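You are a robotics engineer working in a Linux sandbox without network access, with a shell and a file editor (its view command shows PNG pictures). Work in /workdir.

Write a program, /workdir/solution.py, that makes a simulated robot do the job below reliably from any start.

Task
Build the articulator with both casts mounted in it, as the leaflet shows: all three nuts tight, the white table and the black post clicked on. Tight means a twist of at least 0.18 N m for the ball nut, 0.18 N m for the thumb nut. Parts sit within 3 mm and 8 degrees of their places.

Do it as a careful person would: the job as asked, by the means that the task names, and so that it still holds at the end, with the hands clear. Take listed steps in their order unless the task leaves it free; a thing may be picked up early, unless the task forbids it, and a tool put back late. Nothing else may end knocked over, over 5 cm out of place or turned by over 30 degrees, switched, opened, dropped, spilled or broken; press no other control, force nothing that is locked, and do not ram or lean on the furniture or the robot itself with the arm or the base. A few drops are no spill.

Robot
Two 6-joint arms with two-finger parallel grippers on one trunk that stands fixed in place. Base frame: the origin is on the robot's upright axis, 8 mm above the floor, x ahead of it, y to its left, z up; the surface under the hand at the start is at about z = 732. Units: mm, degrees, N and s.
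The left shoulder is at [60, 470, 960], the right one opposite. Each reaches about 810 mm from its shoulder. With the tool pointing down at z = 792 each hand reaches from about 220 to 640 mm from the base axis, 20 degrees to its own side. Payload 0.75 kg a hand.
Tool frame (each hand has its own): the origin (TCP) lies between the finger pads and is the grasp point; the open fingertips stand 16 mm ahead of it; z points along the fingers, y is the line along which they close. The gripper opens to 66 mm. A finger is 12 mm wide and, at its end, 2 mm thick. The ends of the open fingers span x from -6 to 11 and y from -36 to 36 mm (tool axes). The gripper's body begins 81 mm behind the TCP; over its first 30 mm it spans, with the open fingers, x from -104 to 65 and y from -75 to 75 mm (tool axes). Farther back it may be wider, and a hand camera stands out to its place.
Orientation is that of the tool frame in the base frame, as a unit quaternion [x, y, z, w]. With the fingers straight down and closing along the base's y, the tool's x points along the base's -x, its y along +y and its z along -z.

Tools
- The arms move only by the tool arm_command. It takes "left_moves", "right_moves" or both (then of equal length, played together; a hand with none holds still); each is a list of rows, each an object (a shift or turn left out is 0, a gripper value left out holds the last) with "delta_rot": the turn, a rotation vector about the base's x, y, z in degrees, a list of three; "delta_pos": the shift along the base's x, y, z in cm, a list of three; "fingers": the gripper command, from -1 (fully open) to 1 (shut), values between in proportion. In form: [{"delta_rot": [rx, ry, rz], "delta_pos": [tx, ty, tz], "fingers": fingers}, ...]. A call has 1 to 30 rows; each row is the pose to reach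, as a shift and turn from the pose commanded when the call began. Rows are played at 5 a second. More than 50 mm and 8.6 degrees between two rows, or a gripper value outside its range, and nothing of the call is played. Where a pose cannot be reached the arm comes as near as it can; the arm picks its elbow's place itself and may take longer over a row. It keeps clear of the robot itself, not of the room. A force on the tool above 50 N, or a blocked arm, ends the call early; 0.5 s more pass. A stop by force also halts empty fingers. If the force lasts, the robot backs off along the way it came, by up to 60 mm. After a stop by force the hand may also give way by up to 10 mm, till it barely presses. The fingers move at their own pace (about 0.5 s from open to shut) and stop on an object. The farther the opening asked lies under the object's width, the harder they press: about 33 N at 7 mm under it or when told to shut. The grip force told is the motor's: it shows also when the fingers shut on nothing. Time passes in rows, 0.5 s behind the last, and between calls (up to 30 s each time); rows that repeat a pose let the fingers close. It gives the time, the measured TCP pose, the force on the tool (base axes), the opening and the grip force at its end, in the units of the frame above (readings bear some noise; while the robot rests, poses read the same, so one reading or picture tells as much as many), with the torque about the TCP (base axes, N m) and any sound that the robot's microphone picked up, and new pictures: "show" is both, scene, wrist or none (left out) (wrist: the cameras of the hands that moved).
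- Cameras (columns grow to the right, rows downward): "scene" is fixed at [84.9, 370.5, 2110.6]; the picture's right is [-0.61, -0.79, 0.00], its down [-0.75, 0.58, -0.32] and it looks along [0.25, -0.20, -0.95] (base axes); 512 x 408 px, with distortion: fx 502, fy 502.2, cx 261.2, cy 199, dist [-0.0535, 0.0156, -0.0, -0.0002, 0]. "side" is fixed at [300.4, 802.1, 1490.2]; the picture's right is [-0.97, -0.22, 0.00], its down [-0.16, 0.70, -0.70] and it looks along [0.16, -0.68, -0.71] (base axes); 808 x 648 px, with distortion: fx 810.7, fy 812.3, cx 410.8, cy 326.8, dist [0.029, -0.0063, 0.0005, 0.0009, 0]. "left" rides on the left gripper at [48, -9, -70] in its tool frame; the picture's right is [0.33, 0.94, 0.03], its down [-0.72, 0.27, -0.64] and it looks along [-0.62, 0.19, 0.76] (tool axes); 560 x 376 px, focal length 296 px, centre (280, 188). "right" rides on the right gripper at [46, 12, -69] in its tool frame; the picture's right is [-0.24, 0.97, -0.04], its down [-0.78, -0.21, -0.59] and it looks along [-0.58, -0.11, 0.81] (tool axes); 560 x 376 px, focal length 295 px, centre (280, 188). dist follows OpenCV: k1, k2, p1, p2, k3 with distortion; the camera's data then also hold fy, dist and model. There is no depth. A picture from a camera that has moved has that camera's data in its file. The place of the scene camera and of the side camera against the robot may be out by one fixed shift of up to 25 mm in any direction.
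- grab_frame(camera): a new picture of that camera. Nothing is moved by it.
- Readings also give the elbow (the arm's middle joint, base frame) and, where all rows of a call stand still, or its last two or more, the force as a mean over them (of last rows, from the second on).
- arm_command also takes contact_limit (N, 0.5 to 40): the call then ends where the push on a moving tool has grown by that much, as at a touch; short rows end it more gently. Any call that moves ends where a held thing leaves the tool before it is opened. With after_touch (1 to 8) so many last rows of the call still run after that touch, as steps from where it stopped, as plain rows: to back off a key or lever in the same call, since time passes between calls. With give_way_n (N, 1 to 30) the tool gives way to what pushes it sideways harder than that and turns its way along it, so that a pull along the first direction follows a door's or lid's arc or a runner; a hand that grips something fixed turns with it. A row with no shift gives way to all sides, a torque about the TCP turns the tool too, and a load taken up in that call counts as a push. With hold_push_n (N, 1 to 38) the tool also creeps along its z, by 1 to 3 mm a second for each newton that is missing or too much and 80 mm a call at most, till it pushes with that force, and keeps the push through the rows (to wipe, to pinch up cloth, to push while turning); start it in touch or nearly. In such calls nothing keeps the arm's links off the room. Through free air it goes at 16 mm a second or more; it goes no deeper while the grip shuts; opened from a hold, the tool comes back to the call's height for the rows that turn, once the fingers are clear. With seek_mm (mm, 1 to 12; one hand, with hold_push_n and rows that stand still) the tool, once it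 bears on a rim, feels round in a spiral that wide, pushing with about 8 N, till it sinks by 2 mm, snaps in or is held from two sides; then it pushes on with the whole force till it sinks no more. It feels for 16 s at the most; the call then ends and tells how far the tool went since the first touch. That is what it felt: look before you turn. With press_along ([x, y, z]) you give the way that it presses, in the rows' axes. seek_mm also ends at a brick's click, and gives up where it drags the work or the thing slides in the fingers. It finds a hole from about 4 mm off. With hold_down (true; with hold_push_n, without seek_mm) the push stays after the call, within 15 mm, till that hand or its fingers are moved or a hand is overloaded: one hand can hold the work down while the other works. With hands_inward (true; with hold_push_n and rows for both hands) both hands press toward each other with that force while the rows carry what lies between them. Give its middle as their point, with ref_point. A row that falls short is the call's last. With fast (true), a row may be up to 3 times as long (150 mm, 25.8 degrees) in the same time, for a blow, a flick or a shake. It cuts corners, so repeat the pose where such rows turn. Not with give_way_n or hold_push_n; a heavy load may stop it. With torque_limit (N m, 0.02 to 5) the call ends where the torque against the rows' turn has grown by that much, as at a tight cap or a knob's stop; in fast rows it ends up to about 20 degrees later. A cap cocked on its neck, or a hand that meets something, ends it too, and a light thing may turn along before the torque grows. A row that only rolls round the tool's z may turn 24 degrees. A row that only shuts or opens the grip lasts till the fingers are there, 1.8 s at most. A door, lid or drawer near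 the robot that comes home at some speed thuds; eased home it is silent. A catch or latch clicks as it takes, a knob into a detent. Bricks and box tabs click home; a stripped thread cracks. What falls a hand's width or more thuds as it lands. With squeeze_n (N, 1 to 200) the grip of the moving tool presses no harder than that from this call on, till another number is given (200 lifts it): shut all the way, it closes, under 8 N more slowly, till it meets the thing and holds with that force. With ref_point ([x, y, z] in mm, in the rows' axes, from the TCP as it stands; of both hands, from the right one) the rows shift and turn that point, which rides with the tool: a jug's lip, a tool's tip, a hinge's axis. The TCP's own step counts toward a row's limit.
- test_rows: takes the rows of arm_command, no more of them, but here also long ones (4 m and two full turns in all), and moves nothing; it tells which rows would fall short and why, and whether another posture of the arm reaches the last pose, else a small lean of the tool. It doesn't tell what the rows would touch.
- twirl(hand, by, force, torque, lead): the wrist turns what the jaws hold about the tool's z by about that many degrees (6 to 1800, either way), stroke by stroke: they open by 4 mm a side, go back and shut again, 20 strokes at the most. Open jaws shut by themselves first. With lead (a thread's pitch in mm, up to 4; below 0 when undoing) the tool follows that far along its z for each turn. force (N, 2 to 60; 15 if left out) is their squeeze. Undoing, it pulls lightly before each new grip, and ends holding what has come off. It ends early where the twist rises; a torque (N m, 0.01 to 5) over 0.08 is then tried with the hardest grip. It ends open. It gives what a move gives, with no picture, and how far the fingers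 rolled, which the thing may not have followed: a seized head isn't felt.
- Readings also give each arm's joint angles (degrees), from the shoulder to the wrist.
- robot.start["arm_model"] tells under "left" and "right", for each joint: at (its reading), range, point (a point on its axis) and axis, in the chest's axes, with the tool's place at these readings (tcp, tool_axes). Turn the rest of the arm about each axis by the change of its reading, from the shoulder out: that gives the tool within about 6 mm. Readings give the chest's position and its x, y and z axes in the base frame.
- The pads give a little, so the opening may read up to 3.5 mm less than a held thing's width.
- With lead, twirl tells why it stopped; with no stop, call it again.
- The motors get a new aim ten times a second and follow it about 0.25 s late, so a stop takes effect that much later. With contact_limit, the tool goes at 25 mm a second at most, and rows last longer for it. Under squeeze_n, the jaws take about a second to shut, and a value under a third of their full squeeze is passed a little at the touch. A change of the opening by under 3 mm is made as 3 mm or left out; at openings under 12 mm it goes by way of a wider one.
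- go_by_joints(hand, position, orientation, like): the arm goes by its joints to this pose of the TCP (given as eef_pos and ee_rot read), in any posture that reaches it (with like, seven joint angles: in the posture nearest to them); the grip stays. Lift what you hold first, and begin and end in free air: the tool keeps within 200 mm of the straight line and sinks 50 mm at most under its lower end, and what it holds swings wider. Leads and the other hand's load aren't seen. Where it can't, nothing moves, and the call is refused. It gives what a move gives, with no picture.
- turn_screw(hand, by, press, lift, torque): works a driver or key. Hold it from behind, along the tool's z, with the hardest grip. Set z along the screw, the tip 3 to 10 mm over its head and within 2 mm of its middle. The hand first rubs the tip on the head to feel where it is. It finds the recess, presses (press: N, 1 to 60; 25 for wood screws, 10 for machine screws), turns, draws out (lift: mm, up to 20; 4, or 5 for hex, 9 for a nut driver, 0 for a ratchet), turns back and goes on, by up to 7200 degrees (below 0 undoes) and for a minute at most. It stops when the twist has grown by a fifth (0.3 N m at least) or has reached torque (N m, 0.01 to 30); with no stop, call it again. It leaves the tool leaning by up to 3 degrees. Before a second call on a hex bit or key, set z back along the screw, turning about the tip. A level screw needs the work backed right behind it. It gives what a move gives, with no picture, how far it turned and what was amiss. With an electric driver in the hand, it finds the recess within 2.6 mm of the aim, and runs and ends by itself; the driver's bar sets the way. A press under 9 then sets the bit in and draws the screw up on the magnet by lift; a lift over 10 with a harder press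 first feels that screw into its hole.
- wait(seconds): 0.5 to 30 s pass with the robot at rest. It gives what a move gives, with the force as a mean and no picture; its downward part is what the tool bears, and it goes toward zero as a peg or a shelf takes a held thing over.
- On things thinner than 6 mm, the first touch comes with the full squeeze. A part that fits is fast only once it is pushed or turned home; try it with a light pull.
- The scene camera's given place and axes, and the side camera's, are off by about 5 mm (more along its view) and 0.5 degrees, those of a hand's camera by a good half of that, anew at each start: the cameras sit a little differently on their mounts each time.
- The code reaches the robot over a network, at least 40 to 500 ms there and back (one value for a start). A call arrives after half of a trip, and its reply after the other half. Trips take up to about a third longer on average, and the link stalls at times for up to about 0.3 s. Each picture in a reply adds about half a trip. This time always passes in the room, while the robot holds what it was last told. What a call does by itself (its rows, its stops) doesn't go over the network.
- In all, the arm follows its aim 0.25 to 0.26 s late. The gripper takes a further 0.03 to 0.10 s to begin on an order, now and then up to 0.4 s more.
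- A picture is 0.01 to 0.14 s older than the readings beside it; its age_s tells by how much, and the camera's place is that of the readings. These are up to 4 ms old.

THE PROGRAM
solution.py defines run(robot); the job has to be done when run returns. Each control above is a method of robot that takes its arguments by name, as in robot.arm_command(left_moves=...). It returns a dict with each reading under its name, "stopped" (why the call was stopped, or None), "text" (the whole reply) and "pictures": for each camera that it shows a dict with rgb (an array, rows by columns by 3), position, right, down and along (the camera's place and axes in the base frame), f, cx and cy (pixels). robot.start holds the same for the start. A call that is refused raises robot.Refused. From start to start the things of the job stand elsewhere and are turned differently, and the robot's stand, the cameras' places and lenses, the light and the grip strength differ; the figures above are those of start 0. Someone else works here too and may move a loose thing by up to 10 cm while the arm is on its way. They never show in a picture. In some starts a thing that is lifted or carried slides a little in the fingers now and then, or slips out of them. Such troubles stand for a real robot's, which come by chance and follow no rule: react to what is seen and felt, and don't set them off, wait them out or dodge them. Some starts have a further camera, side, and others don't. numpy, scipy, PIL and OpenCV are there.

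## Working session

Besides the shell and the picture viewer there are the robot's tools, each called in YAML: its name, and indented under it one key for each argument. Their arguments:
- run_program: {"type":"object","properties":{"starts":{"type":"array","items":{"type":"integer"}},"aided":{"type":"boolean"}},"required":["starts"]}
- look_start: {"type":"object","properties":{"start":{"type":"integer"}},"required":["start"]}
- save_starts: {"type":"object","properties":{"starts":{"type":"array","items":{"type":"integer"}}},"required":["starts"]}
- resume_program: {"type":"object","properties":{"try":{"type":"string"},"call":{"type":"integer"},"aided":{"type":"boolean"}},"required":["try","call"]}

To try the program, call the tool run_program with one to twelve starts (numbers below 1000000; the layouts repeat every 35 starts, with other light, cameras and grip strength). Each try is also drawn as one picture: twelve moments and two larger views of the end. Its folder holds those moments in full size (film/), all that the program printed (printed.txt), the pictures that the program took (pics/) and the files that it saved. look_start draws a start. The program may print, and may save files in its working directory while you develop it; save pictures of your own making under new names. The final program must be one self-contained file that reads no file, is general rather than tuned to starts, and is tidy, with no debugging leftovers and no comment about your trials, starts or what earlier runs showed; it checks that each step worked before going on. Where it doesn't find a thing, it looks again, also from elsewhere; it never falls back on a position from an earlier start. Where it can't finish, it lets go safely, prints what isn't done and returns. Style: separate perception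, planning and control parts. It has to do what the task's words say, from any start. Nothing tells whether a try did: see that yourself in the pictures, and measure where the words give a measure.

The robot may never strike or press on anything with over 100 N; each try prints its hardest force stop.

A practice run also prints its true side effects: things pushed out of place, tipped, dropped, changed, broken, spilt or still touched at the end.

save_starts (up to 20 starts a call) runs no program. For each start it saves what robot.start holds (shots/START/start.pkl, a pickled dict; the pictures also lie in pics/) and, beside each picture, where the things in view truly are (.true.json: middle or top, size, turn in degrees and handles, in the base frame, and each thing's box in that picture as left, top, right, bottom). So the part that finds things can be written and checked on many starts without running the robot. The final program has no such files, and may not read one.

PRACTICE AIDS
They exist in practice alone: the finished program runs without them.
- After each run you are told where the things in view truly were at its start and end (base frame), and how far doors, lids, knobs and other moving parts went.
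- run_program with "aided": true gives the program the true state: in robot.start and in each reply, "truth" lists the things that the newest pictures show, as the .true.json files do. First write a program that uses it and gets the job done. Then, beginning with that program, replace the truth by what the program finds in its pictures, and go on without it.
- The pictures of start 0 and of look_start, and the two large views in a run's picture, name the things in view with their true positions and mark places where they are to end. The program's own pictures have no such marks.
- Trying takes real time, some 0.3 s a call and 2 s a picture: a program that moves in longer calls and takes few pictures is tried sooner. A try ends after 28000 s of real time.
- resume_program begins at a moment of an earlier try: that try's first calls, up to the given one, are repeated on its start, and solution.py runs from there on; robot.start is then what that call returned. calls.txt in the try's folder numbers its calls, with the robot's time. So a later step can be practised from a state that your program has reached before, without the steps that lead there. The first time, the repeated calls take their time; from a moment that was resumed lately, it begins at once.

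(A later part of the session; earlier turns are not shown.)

```bash
cd /workdir && cat src/3_fit.py src/4_belief.py
```

```text
# ======================================================================================
# Perception
# ======================================================================================

# Colours as lightness, redness and yellowness relative to the bench's, each with its spread.
TINTS = {"bench": ((-0.05, 0.0, 0.0), (0.25, 0.035, 0.035)), "shade": ((-0.55, 0.0, 0.0), (0.2, 0.04, 0.04)),
         "floor": ((-0.1, 0.2, 0.06), (0.35, 0.05, 0.07)), "teal": ((-0.55, -0.55, -0.36), (0.4, 0.17, 0.12)),
         "navy": ((-0.64, -0.11, -0.4), (0.25, 0.09, 0.12)), "sky": ((-0.1, -0.1, -0.2), (0.25, 0.08, 0.07)),
         "black": ((-1.15, 0.09, -0.03), (0.28, 0.06, 0.055)), "steel": ((0.0, 0.1, -0.045), (0.3, 0.045, 0.035)),
         "white": ((0.42, 0.11, 0.0), (0.22, 0.05, 0.05)), "gold": ((-0.4, 0.33, 0.9), (0.5, 0.14, 0.35)),
         "yellow": ((-0.02, 0.24, 0.48), (0.25, 0.08, 0.16)), "red": ((-0.6, 1.15, 0.57), (0.27, 0.28, 0.28)),
         "pink": ((-0.05, 0.73, 0.2), (0.2, 0.14, 0.14))}


def colour_of(rgb):
    red, green, blue = np.moveaxis(np.log(rgb + 10), -1, 0)
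    return np.stack([(red + green + blue) / 3, red - green, (red + green) / 2 - blue], axis=-1)


class View:
    """One picture of a hand camera, prepared for finding edges and colours."""

    def __init__(self, picture):
        self.image = cv2.GaussianBlur(np.asarray(picture["rgb"], np.float32), (0, 0), 0.6)
        self.focal = picture["f"]
        self.centre = np.array([picture["cx"], picture["cy"]]) - 0.5
        self.size = np.array(self.image.shape[1::-1])
        tones = np.log(cv2.GaussianBlur(self.image, (0, 0), 0.7) + 25)
        across, down = (cv2.Sobel(tones, -1, *order, scale=0.125) for order in ((1, 0), (0, 1)))
        xx, xy, yy = (cv2.transform(a * b, np.ones((1, 3))) for a, b in ((across, across), (across, down), (down, down)))
        self.grain = cv2.merge([xx - yy, 2 * xy]) / (xx + yy + 0.05 ** 2)[..., None]
        self.soft_grain = cv2.GaussianBlur(self.grain, (0, 0), 1.6)
        self.tints = None

    def tint(self, names, bench_colour):
        """How likely each pixel has one of these tints. A hole is a small spot darker than its rim."""
        if self.tints is None:
            colours = colour_of(self.image) - bench_colour
            odds = [(1 + cv2.transform((colours - np.float32(mean)) ** 2, 1 / np.square([width])) / 6) ** -5
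                    for mean, width in TINTS.values()]
            self.tints = dict(zip(TINTS, np.uint8(255 * np.array(odds) / (sum(odds) + 0.003))))
            rims = cv2.morphologyEx(colours[..., 0], cv2.MORPH_CLOSE, np.ones((21, 21)))
            self.tints["hole"] = np.uint8(255 * np.clip(1.6 * (rims - colours[..., 0]) - 0.3, 0, 1))
        return sum(self.tints[name] / np.float32(255) for name in names)

    def silhouette(self, shape, place):
        mask = np.zeros(self.image.shape[:2], np.uint8)
        for solid in shape.solids:
            corners = carry(place, solid.corners)
            if corners[:, 2].max() > 10:
                cv2.fillConvexPoly(mask, cv2.convexHull(np.int32(8 * self.project(corners))), 1, shift=3)
        return mask

    def project(self, points):
        return self.focal * points[..., :2] / np.maximum(points[..., 2:], 1.0) + self.centre

    def contains(self, pixels, margin=3):
        return np.all((pixels > margin) & (pixels < self.size - 1 - margin), axis=-1)

    @staticmethod
    def read(layer, pixels):
        return cv2.remap(layer, pixels.astype(np.float32), None, cv2.INTER_LINEAR, borderMode=cv2.BORDER_REPLICATE)


def hidden(points, screens):
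    """Which points (camera axes) lie behind one of the screens, each a shape, its place and a margin."""
    result = np.zeros(len(points), bool)
    for shape, place, margin in screens:
        back = invert(place)
        local = carry(back, points)
        for solid in shape.solids:
            result |= solid.hides(local, back[:3, 3], margin)
    return result


class Contour:
    """The edge samples of a shape that show in a view, and how they move when the shape does."""

    def __init__(self, view, shape, place, scale, screens=()):
        sized = place @ np.diag([scale, scale, scale, 1.0])
        weights = shape.weights_from(invert(place)[:3, 3] / scale)
        index = np.flatnonzero(weights)
        points = carry(sized, shape.points[index])
        bare = ~hidden(points, [(shape, sized, -0.05)])
        index, points = index[bare], points[bare]
        worth = weights[index] * np.linalg.norm(shape.steps[index], axis=1)
        shown = (points[:, 2] > 20) & view.contains(view.project(points))
        shown[shown] = ~hidden(points[shown], screens)
        self.share = worth[shown].sum() / max(worth.sum(), 1e-9)
        self.view, self.index, self.kinds = view, index[shown], weights[index[shown]]
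        self.points, self.steps = scale * shape.points[self.index], scale * shape.steps[self.index]
        self.move_to(place)

    def move_to(self, place):
        seen = carry(place, self.points)
        self.pixels = self.view.project(seen)
        lens = np.zeros((len(seen), 2, 3))
        lens[:, 0, 0] = lens[:, 1, 1] = 1
        lens[:, :, 2] = -seen[:, :2] / seen[:, 2:]
        by_shift = (self.view.focal / seen[:, 2])[:, None, None] * lens @ place[:3, :3]
        self.motion = np.concatenate([by_shift, np.cross(self.points[:, None], by_shift)], axis=2)
        steps = np.einsum("nij,nj->ni", by_shift, self.steps)
        self.weights = self.kinds * np.linalg.norm(steps, axis=1)
        self.tangents = unit(steps)
        self.normals = self.tangents[:, ::-1] * (1, -1)

    def search(self, covariance, random):
        """The likely twist that lays the contour best on the picture's edges, and its score."""
        pick = np.searchsorted(np.cumsum(self.weights), (np.arange(110) + 0.5) / 110 * self.weights.sum())
        x, y = self.normals[pick].T
        wanted = (np.column_stack([x * x - y * y, 2 * x * y]).ravel() / len(pick)).astype(np.float32)
        root = np.linalg.cholesky(covariance + 1e-10 * np.eye(6))
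        ways, reach, axes = np.linalg.svd(self.motion[pick].reshape(-1, 6) @ root, full_matrices=False)
        ways, reach = (ways * reach).T, reach / np.sqrt(len(pick))
        count = int(np.clip(3 * np.prod(np.maximum(1, 1.6 * reach)), 30, 5000))
        tries = random.uniform(-2.7, 2.7, (count, 6)) * np.minimum(1, reach)
        tries[0] = 0
        for layer, keep, step in ((self.view.soft_grain, 12, 1.2), (self.view.grain, 5, 0.6), (self.view.grain, 1, 0.0)):
            pixels = self.pixels[pick] + (tries @ ways).reshape(len(tries), -1, 2)
            scores = self.view.read(layer, pixels).reshape(len(tries), -1) @ wanted - 0.004 * np.sum(tries ** 2, axis=1)
            best = tries[np.argsort(-scores)[:keep]]
            jitter = random.normal(size=(40, len(best), 6)) * np.minimum(step / (reach + 1e-9), reach)
            tries = np.vstack([best, *(best + jitter)])
        return root @ axes.T @ best[0], scores.max()

    def measure(self, window):
        """The distance from each sample to the nearest clear edge across it, and how clear that edge is."""
        offsets = np.arange(-5.0, 5.01, 0.5)
        line = self.pixels[:, None] + offsets[:, None] * self.normals[:, None]
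        colours = sum(self.view.read(self.view.image, line + k * self.tangents[:, None]) for k in (-1, 0, 1)) / 3
        slopes = np.linalg.norm(colours[:, 3:] - colours[:, :-3], axis=2) / 1.5
        middle, offsets = slopes[:, 1:-1], offsets[1:-4] + 0.75
        contrast = middle / (colours.mean(axis=(1, 2))[:, None] + 25)
        peaks = (middle >= slopes[:, :-2]) & (middle > slopes[:, 2:])
        rows = np.arange(len(line))
        best = np.argmax(peaks * contrast / (contrast + 0.1) * np.exp(-0.5 * (offsets / window) ** 2), axis=1)
        before, top, after = slopes[rows, best], slopes[rows, best + 1], slopes[rows, best + 2]
        gaps = offsets[best] + 0.25 * np.clip((after - before) / np.maximum(2 * top - before - after, 1e-6), -1, 1)
        contrast = contrast[rows, best] * peaks[rows, best]
        return gaps, contrast ** 2 / (contrast ** 2 + 0.04 ** 2)


@dataclass
class Fit:
    """A shape's place in a camera's axes, as one picture shows it."""

    place: np.ndarray
    information: np.ndarray
    pull: np.ndarray
    quality: float
    share: float


def fit_shape(view, shape, place, covariance, scale, screens, random):
    """Lays a shape's edges on the picture's, starting from a place that is known to within `covariance`."""
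    contour = Contour(view, shape, place, scale, screens)
    if contour.weights.sum() < 15:
        return None
    twist = contour.search(covariance, random)[0]
    found = place @ from_twist(twist)
    if np.abs(contour.motion @ twist).max() > 3:
        contour = Contour(view, shape, found, scale, screens)
        if contour.weights.sum() < 15:
            return None
    prior = np.linalg.inv(covariance + 1e-10 * np.eye(6))
    for window in (2.0, 1.4, 1.0, 0.8):
        contour.move_to(found)
        gaps, clear = contour.measure(window + 0.4)
        agree = clear / (1 + (gaps / window) ** 2) ** 2
        slopes = np.einsum("ni,nij->nj", contour.normals, contour.motion)
        weighted = slopes.T * contour.weights * agree * 0.5
        information, pull = weighted @ slopes, weighted @ gaps
        twist = to_twist(invert(place) @ found)
        found = found @ from_twist(np.linalg.solve(information + prior, pull - prior @ twist))
    return Fit(found, information, pull + information @ twist, np.average(agree, weights=contour.weights), contour.share)


class Belief:
    """A Kalman filter over the kit's size and a tree of frames: arms, cameras, bench and parts."""

    def __init__(self):
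        self.scale = 1.0
        self.covariance = np.array([[0.025 ** 2]])
        self.links = []

    def enrol(self, link, deviations):
        first = len(self.covariance)
        self.covariance = block_diag(self.covariance, np.diag(np.square(deviations)))
        self.links.append(link)
        return slice(first, len(self.covariance))

    def snapshot(self):
        return self.scale, self.covariance.copy(), [dict(vars(link)) for link in self.links]

    def restore(self, snapshot):
        self.scale, self.covariance = snapshot[0], snapshot[1].copy()
        for link, state in zip(self.links, snapshot[2]):
            vars(link).update(state)

    def loosen(self, link, deviations, about=np.eye(4)):
        """Allows for a frame having moved, along and about the axes of a place in it."""
        ways = adjoint(about) * deviations
        self.covariance[link.span, link.span] += ways @ ways.T

    def restart(self, link, parent, local, deviations, about=np.eye(4)):
        link.parent, link.local = parent, local
        self.covariance[link.span] = 0
        self.covariance[:, link.span] = 0
        self.loosen(link, deviations, about)

    def fade(self, link, memory, deviations):
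        """Lets a small error that changes with the posture keep only a share of its value."""
        link.local = from_twist(memory * to_twist(link.local))
        self.covariance[link.span] *= memory
        self.covariance[:, link.span] *= memory
        self.loosen(link, deviations * np.sqrt(1 - memory ** 2))

    def relation(self, base, link):
        """The place of one frame in another, and how its twist depends on the unknowns."""
        slopes = np.zeros((6, len(self.covariance)))
        place = link.place(slopes, 1)
        return invert(base.place(slopes, -1)) @ place, adjoint(invert(place)) @ slopes

    def appearance(self, camera, link):
        """Like relation, for a picture, in which a bigger part looks like a nearer one."""
        place, slopes = self.relation(camera, link)
        slopes[:3, 0] = -place[:3, 3] @ place[:3, :3]
        return place, slopes

    def doubt(self, slopes):
        return slopes @ self.covariance @ slopes.T

    def hand_over(self, link, parent):
        """From now on the frame moves with another parent."""
        link.local, slopes = self.relation(parent, link)
        link.parent = parent
        change = np.eye(len(self.covariance))
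        change[link.span] = slopes
        self.covariance = change @ self.covariance @ change.T

    def correct(self, slopes, information, pull):
        """Takes in a measurement, given as its information matrix and that matrix times its residual."""
        shared = self.covariance @ slopes.T
        gain = shared @ np.linalg.inv(np.eye(len(slopes)) + information @ slopes @ shared)
        self.covariance = self.covariance - gain @ information @ shared.T
        self.covariance = (self.covariance + self.covariance.T) / 2
        change = gain @ pull
        self.scale *= 1 + change[0]
        for link in self.links:
            link.nudge(change[link.span])

    def assume(self, base, link, place, deviations, about=np.eye(4)):
        """Takes in that a frame lies near a place in another."""
        believed, slopes = self.relation(base, link)
        information = np.diag(1 / np.square(deviations))
        self.correct(adjoint(invert(about)) @ slopes, information, information @ to_twist(invert(believed @ about) @ place @ about))


class Link:
    """A frame with an uncertain place in its parent's."""

    def __init__(self, belief, parent, local, deviations):
        self.parent, self.local = parent, local
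        self.span = belief.enrol(self, deviations)

    def place(self, slopes=None, sign=1):
        """The place in the base frame. Adds to `slopes` how it moves with the unknowns."""
        place = self.local if self.parent is None else self.parent.place(slopes, sign) @ self.local
        if slopes is not None:
            slopes[:, self.span] += sign * adjoint(place)
        return place

    def nudge(self, change):
        self.local = self.local @ from_twist(change)


class ArmLink:
    """A tool frame behind joints that read wrong by an offset, and by some play in the way they last turned."""

    OFFSET = (0.5, 0.5, 0.5, 2.0, 2.0, 2.3)
    PLAY = (0.05, 0.05, 0.05, 0.12, 0.12, 0.12)

    def __init__(self, belief, side):
        self.side = side
        self.stand = Link(belief, None, pose(None, SHOULDER[side]), spread(1.0, 0.15))
        self.joints, self.ways, self.errors = np.zeros(6), np.zeros(6), np.zeros(12)
        self.span = belief.enrol(self, self.OFFSET + self.PLAY)

    @property
    def misreading(self):
        return self.errors[:6] + self.errors[6:] * self.ways

    def place(self, slopes=None, sign=1):
        stand = self.stand.place(slopes, sign) @ pose(None, -SHOULDER[self.side])
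        place, points, axes = chain(self.side, self.joints + self.misreading)
        if slopes is not None:
            screws = np.radians(np.hstack([np.cross(points, axes), axes]).T)
            slopes[:, self.span] += sign * np.hstack([screws, screws * self.ways])
        return stand @ place

    def nudge(self, change):
        self.errors = self.errors + change
```

```bash
cd /workdir && cat src/5_world.py src/6_find.py
```

```text
def tool_reading(reply, side):
    return pose(Rotation.from_quat(reply[f"{side}_ee_rot"]).as_matrix(), reply[f"{side}_eef_pos"])


def joint_reading(reply, side):
    """The joint angles, which are told to a tenth of a degree only, refined by the tool's told position."""
    joints = np.delete(np.array(reply[f"{side}_joint angles"], float), 2)
    if side == "left":
        joints *= (-1, 1, 1, -1, 1, -1)
    tool, points, axes = chain(side, joints)
    slopes = np.radians(np.cross(axes, tool[:3, 3] - points).T)
    return joints + slopes.T @ np.linalg.solve(slopes @ slopes.T + 10 * np.eye(3), reply[f"{side}_eef_pos"] - tool[:3, 3])


def camera_reading(picture):
    left, _, right = np.linalg.svd(np.array([picture["right"], picture["down"], picture["along"]], float).T)
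    return pose(left @ right, picture["position"])


class Part(Link):
    """A thing of the job, with its believed place."""

    def __init__(self, belief, kind):
        super().__init__(belief, None, np.eye(4), np.zeros(6))
        self.kind, self.shape = kind, kind.shape

    def lose(self):
        """From now on its place is unknown. It keeps the one where it was last."""
        self.local, self.parent = self.place(), None


@dataclass
class Shot:
    """A hand camera's picture with the posture it was taken in."""

    side: str
    view: View
    joints: np.ndarray
    ways: np.ndarray
    opening: float


class Hand:
    """Where one gripper and its camera truly are."""

    SLOP = spread(0.3, 0.07)

    def __init__(self, belief, side, start):
        self.belief, self.side = belief, side
        self.arm = ArmLink(belief, side)
        self.tool = Link(belief, self.arm, np.eye(4), self.SLOP)
        mount = invert(tool_reading(start, side)) @ camera_reading(start["pictures"][side])
        self.camera = Link(belief, self.tool, mount, spread((2.5, 2.5, 4.0), 0.3))
        self.opening, self.bench_colour = FULL_OPENING, None

    def take_posture(self, joints, ways, opening):
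        moved = np.abs((joints - self.arm.joints) / (20, 20, 30, 40, 40, 120)).sum()
        if moved:
            self.belief.fade(self.tool, 0.95 * np.exp(-moved), self.SLOP)
        self.arm.joints, self.arm.ways, self.opening = joints, ways, opening

    def joints_for(self, tool):
        """The joint readings at which the tool truly has this pose."""
        stand = self.arm.stand.place() @ pose(None, -SHOULDER[self.side])
        return inverse(self.side, invert(stand) @ tool @ invert(self.tool.local)) - self.arm.misreading

    def span(self, tool):
        """The way from the shoulder to the wrist."""
        return tool[:3, 3] - WRIST_TO_TOOL * tool[:3, 2] - self.arm.stand.local[:3, 3]

    def joints_near(self, tool, reach=602.0):
        """Like joints_for, but drawn in to a reach and kept off the joints' stops."""
        x, y, z = self.span(tool)
        inward = max(0.0, 1 - np.sqrt(reach ** 2 - z ** 2) / np.hypot(x, y))
        return np.clip(self.joints_for(shift(-inward * x, -inward * y) @ tool), *JOINT_STOPS)

    def tool_at(self, joints):
        return self.arm.stand.place() @ pose(None, -SHOULDER[self.side]) @ forward(self.side, joints + self.arm.misreading)

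    def finger_screens(self):
        return [(shape, invert(self.camera.local) @ shift(y=side * self.opening / 2), 0.7)
                for side, shape in FINGERS.items()]


KIT = (FRAME, RED_PLATE, YELLOW_CAST, WAX, ARM, STAND, PIN, BLACK_PLATE, BLUE_CAST, CROSS_BAR, BALL_NUT, BALL_NUT,
       TABLE, THUMB_NUT, POST, COLUMN, COLUMN)  # the most striking first


class World:
    """What is known of the bench, the parts and the hands."""

    def __init__(self, start):
        self.belief = Belief()
        self.random = np.random.default_rng(0)
        self.hands = {side: Hand(self.belief, side, start) for side in SHOULDER}
        self.bench = Link(self.belief, None, shift(z=738.0), spread((0, 0, 9.0), 0))
        self.kit = [Part(self.belief, kind) for kind in KIT]

    @property
    def parts(self):
        """The parts whose place is known."""
        return [part for part in self.kit if part.parent]

    def part(self, kind):
        return next(part for part in self.kit if part.kind is kind)

    def load(self, side):
        """The part that a hand holds, if any."""
        return next((part for part in self.kit if part.parent is self.hands[side].tool), None)

    @property
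    def scale(self):
        return self.belief.scale

    @property
    def bench_height(self):
        return self.bench.local[2, 3]

    def sized(self, place):
        return place @ np.diag([self.scale] * 3 + [1.0])

    def recall(self, shot):
        """Puts the hand that took a shot back into that posture, and returns it."""
        hand = self.hands[shot.side]
        hand.take_posture(shot.joints, shot.ways, shot.opening)
        return hand

    def absorb(self, camera, link, fit, centre, radius, blur=0.0009):
        """Corrects the belief by a fit, allowing for edges that show a little off their true place."""
        place, slopes = self.belief.appearance(camera, link)
        if not isinstance(link, Part):
            slopes[:, 0] = 0
        ray = centre - invert(place)[:3, 3]
        blur = blur * np.linalg.norm(ray)
        floor = block_diag(blur ** 2 * (np.eye(3) + np.outer(ray, ray) / radius ** 2), (1.5 * blur / radius) ** 2 * np.eye(3))
        about = adjoint(pose(None, centre))
        damping = np.linalg.inv(np.eye(6) + fit.information @ about @ floor @ about.T)
        self.belief.correct(slopes, damping @ fit.information, damping @ fit.pull)

    def see_fingers(self, shot):
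        """Finds the camera's seat on the hand from the fingers in its picture."""
        hand = self.recall(shot)
        both = Shape([Solid(solid.corners + (0, side * shot.opening / 2, 0), outline=solid.outline)
                      for side, shape in FINGERS.items() for solid in shape.solids])
        place, slopes = self.belief.relation(hand.camera, hand.tool)
        fit = fit_shape(shot.view, both, place, self.belief.doubt(slopes), 1.0, [], self.random)
        if fit and fit.quality > 0.55:
            self.absorb(hand.camera, hand.tool, fit, np.zeros(3), shot.opening / 2)
        return fit

    def screens(self, hand, part):
        back = invert(hand.camera.place())
        middle = carry(back @ part.place(), part.shape.centre)
        screens = hand.finger_screens()
        for other in self.parts:
            place = back @ self.sized(other.place())
            aside = np.linalg.norm(np.cross(carry(place, other.shape.centre), unit(middle)))
            if other is not part and aside < other.shape.radius + part.shape.radius:
                screens.append((other.shape, place, -0.3))
        return screens

    def match(self, shot, part, slack=spread(0.3, 0.3)):
        """Fits a part to a shot near its believed place, without changing the belief."""
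        hand = self.recall(shot)
        place, slopes = self.belief.appearance(hand.camera, part)
        middle = carry(place, part.shape.centre)
        if middle[2] < 30 or not shot.view.contains(shot.view.project(middle), -part.shape.radius * 250 / middle[2]):
            return None
        covariance = self.belief.doubt(slopes) + np.diag(slack ** 2)
        return fit_shape(shot.view, part.shape, place, covariance, self.scale, self.screens(hand, part), self.random)

    def likeness(self, shot, part, place):
        """How much more of a part's colours there is inside its outline than around it."""
        hand, view = self.hands[shot.side], shot.view
        inside = view.silhouette(part.kind.patch, self.sized(place))
        around = cv2.dilate(inside, np.ones((9, 9))) - cv2.dilate(inside, np.ones((3, 3)))
        shown = sum(view.silhouette(*screen[:2]) for screen in self.screens(hand, part) if screen[0] is not STAND.shape) == 0
        tint = view.tint(part.kind.tints, hand.bench_colour)
        within, without = (tint[(mask > 0) & shown].sum() / max(mask[shown].sum(), 0.3 * mask.sum(), 1) for mask in (inside, around))
        return within - without

    def see(self, shot, part, least_share=0.3, least_likeness=None):
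        """Corrects the belief by what a shot shows of a part.

        Returns the evidence that the part is there: negative if it is missing, 0 if it cannot show."""
        fit = self.match(shot, part)
        if fit is None or fit.share < least_share:
            return 0.0
        evidence = fit.quality - 0.42
        if least_likeness is not None and part.kind is not PIN:
            likeness = self.likeness(shot, part, fit.place) - least_likeness
            evidence = min(evidence, likeness) if min(evidence, likeness) < 0 else evidence + 0.3 * likeness
        if evidence > 0:
            radius = self.scale * np.ptp(part.shape.corners[:, 0]) / 2
            self.absorb(self.hands[shot.side].camera, part, fit, self.scale * part.shape.centre, radius,
                        0.004 if part.kind is STAND else 0.0009)
        return fit.share * evidence

    def leeway(self, part):
        """How far a part may have moved unnoticed, along and about the axes of a place in it."""
        centre = self.scale * part.shape.centre
        if part.parent is self.bench:
            return spread((5.0, 5.0, 0), (0, 0, 6.0)), pose(part.local[:3, :3].T, centre)
        if isinstance(part.parent, Part):
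            return spread(2.5, 4.0), pose(None, centre)
        return spread((2.5, 0.3, 2.5), (3.0, 6.0, 2.0)), invert(part.local) @ pose(None, FINGERTIP)

    def watch(self, shot, part):
        """Like see, but it also follows a part that was pushed a little or slid in the fingers."""
        least = (0.3, 0.1) if part.parent is self.bench and part.kind is not FRAME else (0.1, None)
        self.recall(shot)
        before, best = self.belief.snapshot(), None
        for share in (0.0, 0.3, 1.0):
            deviations, about = self.leeway(part)
            self.belief.loosen(part, share * deviations, about)
            evidence = self.see(shot, part, *least)
            if not best or evidence > (1 + 0.2 * share) * max(best[0], 0) + 0.015:
                best = evidence, self.belief.snapshot()
            self.belief.restore(before)
        self.belief.restore(best[1])
        return best[0]


WORK_AREA = np.array([[170.0, -600.0], [790.0, 570.0]])
RACK_HEIGHT = 15.5  # the wax, the cross bar and the upper arm come on racks


def level_grid(area, step):
    return np.stack(np.meshgrid(*[np.arange(*ends, step) for ends in area.T], [0.0], indexing="ij"), axis=-1)[:, :, 0]


def resting(shape, rotation, spot, scale):
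    """The place of a shape that is turned so and rests with its middle over a spot."""
    turned = scale * shape.corners @ rotation.T
    return pose(rotation, spot - (*(scale * rotation @ shape.centre)[:2], turned[:, 2].min() * (rotation[2, 2] < 0.99)))


class Finder:
    """Finds parts whose place is not known: colours propose places, and edges confirm one of them."""

    def __init__(self, world):
        self.world = world

    def open_pixels(self, shot):
        """Where in a shot neither a finger nor a known part shows."""
        world, hand = self.world, self.world.recall(shot)
        back = invert(hand.camera.place())
        mask = cv2.dilate(sum(shot.view.silhouette(*screen[:2]) for screen in hand.finger_screens()), np.ones((9, 9)))
        for part in world.parts:
            if part.kind is not STAND:
                mask |= shot.view.silhouette(part.shape, back @ world.sized(part.place()))
        return np.float32(cv2.dilate(mask, np.ones((5, 5))) == 0)

    def tint_map(self, shots, tints, points):
        """Whether points (bench axes) show these tints in the shots: from -0.5 to 0.5, and 0 where unseen."""
        votes, weights = 0.0, 0.3
        for shot in shots:
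            hand = self.world.recall(shot)
            seen = cv2.transform(np.float32(points), (invert(hand.camera.place()) @ self.world.bench.place())[:3])
            pixels = shot.view.project(seen)
            tint, shown = cv2.split(shot.view.read(cv2.merge([shot.view.tint(tints, hand.bench_colour),
                                                              self.open_pixels(shot)]), pixels))
            shown = shown * shot.view.contains(pixels) * (seen[..., 2] > 20) / (0.5 + (seen[..., 2] / 500) ** 2)
            votes, weights = votes + shown * (tint - 0.5), weights + shown
        return np.float32(votes / weights)

    def learn_bench_colour(self, shots):
        for side, hand in self.world.hands.items():
            points = carry(self.world.bench.place(), level_grid(np.array([[300, -500], [600, 500]]), 10.0))
            samples = []
            for shot in (shot for shot in shots if shot.side == side):
                pixels = shot.view.project(carry(invert(self.world.recall(shot).camera.place()), points))
                shown = shot.view.contains(pixels) & (shot.view.read(self.open_pixels(shot), pixels) > 0.9)
                samples.append(shot.view.read(shot.view.image, pixels)[shown])
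            hand.bench_colour = np.median(colour_of(np.vstack(samples)), axis=0)

    def support(self, points):
        """The height of the stand's plate at the points that lie over it, else 0."""
        stand = self.world.part(STAND)
        if not stand.parent:
            return np.zeros(points.shape[:-1])
        corner = stand.shape.solids[0].corners.max(0)
        return corner[2] * np.all(np.abs(carry(invert(stand.local), points)[..., :2]) < corner[:2], axis=-1)

    def propose(self, kind, shots, area, posture, height):
        """The likeliest places (bench axes) for a part in this posture, in groups that differ by yaw alone."""
        scale, step = self.world.scale, np.clip(kind.patch.radius / 12, 1.5, 4.0)
        rest = self.world.sized(resting(kind.shape, posture, np.zeros(3), scale))
        solids = [carry(rest, solid.corners) for solid in kind.patch.solids]
        widest = max(solids, key=lambda corners: np.ptp(corners[:, 0]) * np.ptp(corners[:, 1]))
        spots = level_grid(area, step)
        spots[..., 2] = self.support(spots) if height is None else height
        tints = self.tint_map(shots, kind.tints, spots + UP * (widest[:, 2].max() - 0.3 * np.ptp(widest[:, 2])))
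        half = int(scale * kind.patch.radius / step) + 5
        yaws = np.arange(0, max(kind.period, 1) if abs(posture[2, 2]) > 0.99 else 360, 10 if kind.shape.radius > 60 else 15)
        scores = []
        for yaw in yaws:
            inside = np.zeros((2 * half + 1,) * 2, np.float32)
            for corners in solids:
                outline = np.int32(8 * ((corners @ rot_z(yaw).T)[:, 1::-1] / step + half))
                cv2.fillConvexPoly(inside, cv2.convexHull(outline), 1, shift=3)
            around = cv2.dilate(inside, cv2.getStructuringElement(cv2.MORPH_ELLIPSE, (7, 7))) - inside
            scores.append(cv2.filter2D(tints, -1, inside / inside.sum() - around / around.sum(), borderType=cv2.BORDER_CONSTANT))
        best, groups = np.max(scores, axis=0), []
        while len(groups) < 4 and best.max() > 0.12:
            cell = np.unravel_index(best.argmax(), best.shape)
            groups.append([resting(kind.shape, rot_z(yaw) @ posture, spots[cell], scale)
                           for yaw, score in zip(yaws, scores) if score[cell] > best[cell] - 0.1])
            best[(np.linalg.norm(spots - spots[cell], axis=-1) < 0.4 * kind.shape.radius) | (best < 0.5 * best[cell])] = 0
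        return groups

    def choose(self, part, places, shots, loose, enough=0.25):
        """Believes the part to be at that one of the places where the shots show it best, if they show it at all."""
        world, belief = self.world, self.world.belief
        before = belief.snapshot()
        best = enough, before
        for place in places:
            level = pose(place[:3, :3].T, world.scale * part.shape.centre * (1, 1, place[2, 2] < 0.99))
            size = 1.5 + part.shape.radius / 40
            belief.restart(part, world.bench, place, spread((size, size, 0.05 + loose[0]), (loose[1], loose[1], 5.0)), level)
            evidence = sum(world.see(shot, part, 0.4, 0.15) for shot in sorted(shots, key=lambda shot: -self.outlook(shot, part)))
            if evidence > best[0]:
                best = evidence, belief.snapshot()
            belief.restore(before)
        belief.restore(best[1])
        return best[0] * (best[1] is not before)

    def outlook(self, shot, part):
        """The share of a part's corners that lie in a shot, clear of the fingers."""
        hand = self.world.hands[shot.side]
        corners = carry(invert(forward(shot.side, shot.joints + hand.arm.errors[:6]) @ hand.camera.local) @ part.place(),
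                        part.shape.corners[::4])
        return np.mean(shot.view.contains(shot.view.project(corners), 10) & ~hidden(corners, hand.finger_screens()))

    def find(self, part, shots, area=WORK_AREA, postures=(np.eye(3),), heights=(None,)):
        part.parent = None
        batches = [shots] if self.world.parts else [[shot] for shot in shots]
        places = [place for batch, posture, height in product(batches, postures, heights)
                  for group in self.propose(part.kind, batch, area, posture, height)[:4 if len(batches) == 1 else 1]
                  for place in group]
        return self.choose(part, places, shots, (0, 0) if not any(heights) else (3.0, 3.0) if part.kind is ARM else (2.0, 0.5))

    def find_again(self, part, shots, area):
        """Looks for a part that has been moved or has fallen."""
        heights = (None, RACK_HEIGHT) if part.kind in (WAX, CROSS_BAR, ARM) else (None,)
        postures = [np.eye(3), rot_y(90)] if part.kind is POST else [np.eye(3)]
        return self.find(part, shots, area, postures, heights)

    def find_kit(self, shots):
        """Looks for all parts that are not found yet, as they lie at the start."""
        world = self.world
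        for part in world.kit:
            if part.parent:
                continue
            if part.kind is PIN:
                stand = world.part(STAND)
                if stand.parent:
                    self.choose(part, [stand.local @ shift(*stand.shape.solids[1].centre[:2], 8.4)], shots, (1.0, 1.0), -1.0)
            else:
                self.find(part, shots, postures=[rot_y(90 * (part.kind is POST))],
                          heights=[RACK_HEIGHT if part.kind in (WAX, CROSS_BAR, ARM) else None])


def disc(radius):
    return cv2.getStructuringElement(cv2.MORPH_ELLIPSE, (2 * radius + 1,) * 2)


class BenchMap:
    """Where the bench is bare, and what stands on it or near it besides the parts."""

    STEP = 2.5
    ROBOT_FOOT = block(200, 900, 700, 843, -25)

    def __init__(self, finder, shots):
        self.world = finder.world
        self.spots = level_grid(WORK_AREA, self.STEP)
        bare = np.uint8(finder.tint_map(shots, ("bench", "shade"), self.spots) > 0.02)
        racks = np.uint8(finder.tint_map(shots, ("teal",), self.spots + 10 * UP) > 0.02)
        paper = finder.tint_map(shots, ("white", "steel", "floor"), self.spots)
        perched = [part for part in self.world.parts if part.kind in (WAX, CROSS_BAR, ARM)]
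        standing = self.footprints({part: part.place() for part in self.world.parts if part not in perched})
        covered = self.footprints({part: part.place() for part in perched})
        racks = cv2.morphologyEx(racks & ~cv2.dilate(standing, disc(3)), cv2.MORPH_OPEN, disc(1))
        racks = cv2.morphologyEx(racks | covered, cv2.MORPH_CLOSE, disc(3))
        known = cv2.dilate(standing | racks, disc(4))
        self.solids = [self.ROBOT_FOOT, *self.find_leaflet(bare | known, np.where(known, -0.5, paper))]
        self.bare = cv2.morphologyEx(bare | cv2.dilate(standing, disc(2)), cv2.MORPH_CLOSE, disc(4)) & ~racks
        tall = (1 - cv2.morphologyEx(self.bare | racks, cv2.MORPH_CLOSE, disc(6))) * (self.spots[..., 0] > 520)
        for leaflet in self.solids[1:]:
            tall &= ~cv2.dilate(self.draw([leaflet.corners]), disc(4))
        tall = np.minimum(15 * tall + 2 * self.STEP * cv2.distanceTransform(tall, cv2.DIST_L2, 3), 160)
        self.heights = np.maximum(np.float32(RACK_HEIGHT * racks), tall)
        self.broad_heights = cv2.dilate(self.heights, disc(7))

    def find_leaflet(self, bare, paper):
        """The wedge under the leaflet, which leans back from a long straight edge of paper on the bench."""
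        foot = self.spots[2:-2][(paper[4:] > 0.05) & (bare[:-4] > 0)]
        foot = foot[(np.abs(foot[:, 0] - 620) < 140) & (np.abs(foot[:, 1]) < 380)]
        bins = np.arange(300.0, 900.0, 2.0)
        votes = [(counts.max(), yaw, bins[counts.argmax()] + 1) for yaw in np.arange(-30, 30, 0.5)
                 for counts in [np.convolve(np.histogram(foot @ rot_z(yaw)[:, 0], bins)[0], np.ones(3), "same")]]
        count, yaw, distance = max(votes)
        if count < 40:
            return []
        points = self.spots @ rot_z(yaw)
        strip = np.abs(points[..., 0] - distance - 9) < 6
        order = np.argsort(points[strip][:, 1])
        along, total = points[strip][order, 1], np.cumsum(1 - 2.0 * bare[strip][order] * (paper[strip][order] < 0.05))
        middle = np.searchsorted(along, np.median([y for x, y, _ in foot @ rot_z(yaw) if abs(x - distance) < 4]))
        ends = along[total[:middle + 1].argmin()], along[middle + total[middle:].argmax()]
        corners = [(distance + back, y, z) for y in ends for back, z in ((0, 0), (150, 0), (150, 275))]
        return [Solid(carry(self.world.bench.place() @ pose(rot_z(yaw)), np.array(corners)))]

    def cells(self, points):
        return (points[..., 1::-1] - WORK_AREA[0, ::-1]) / self.STEP

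    def read(self, layer, points):
        column, row = np.moveaxis(np.clip(np.rint(self.cells(points)), 0, np.array(layer.shape[::-1]) - 1).astype(int), -1, 0)
        return layer[row, column]

    def draw(self, bodies):
        mask = np.zeros(self.spots.shape[:2], np.uint8)
        for corners in bodies:
            cv2.fillConvexPoly(mask, cv2.convexHull(np.int32(8 * self.cells(corners))), 1, shift=3)
        return mask

    def footprints(self, layout):
        return self.draw(carry(self.world.sized(place), solid.corners)
                         for part, place in layout.items() for solid in part.shape.solids)

    def room(self, layout):
        """For each spot, how far the bare bench reaches around it."""
        free = cv2.copyMakeBorder((self.bare & ~self.footprints(layout))[1:-1, 1:-1], 1, 1, 1, 1, cv2.BORDER_CONSTANT)
        return self.STEP * cv2.distanceTransform(free, cv2.DIST_L2, 5)
```

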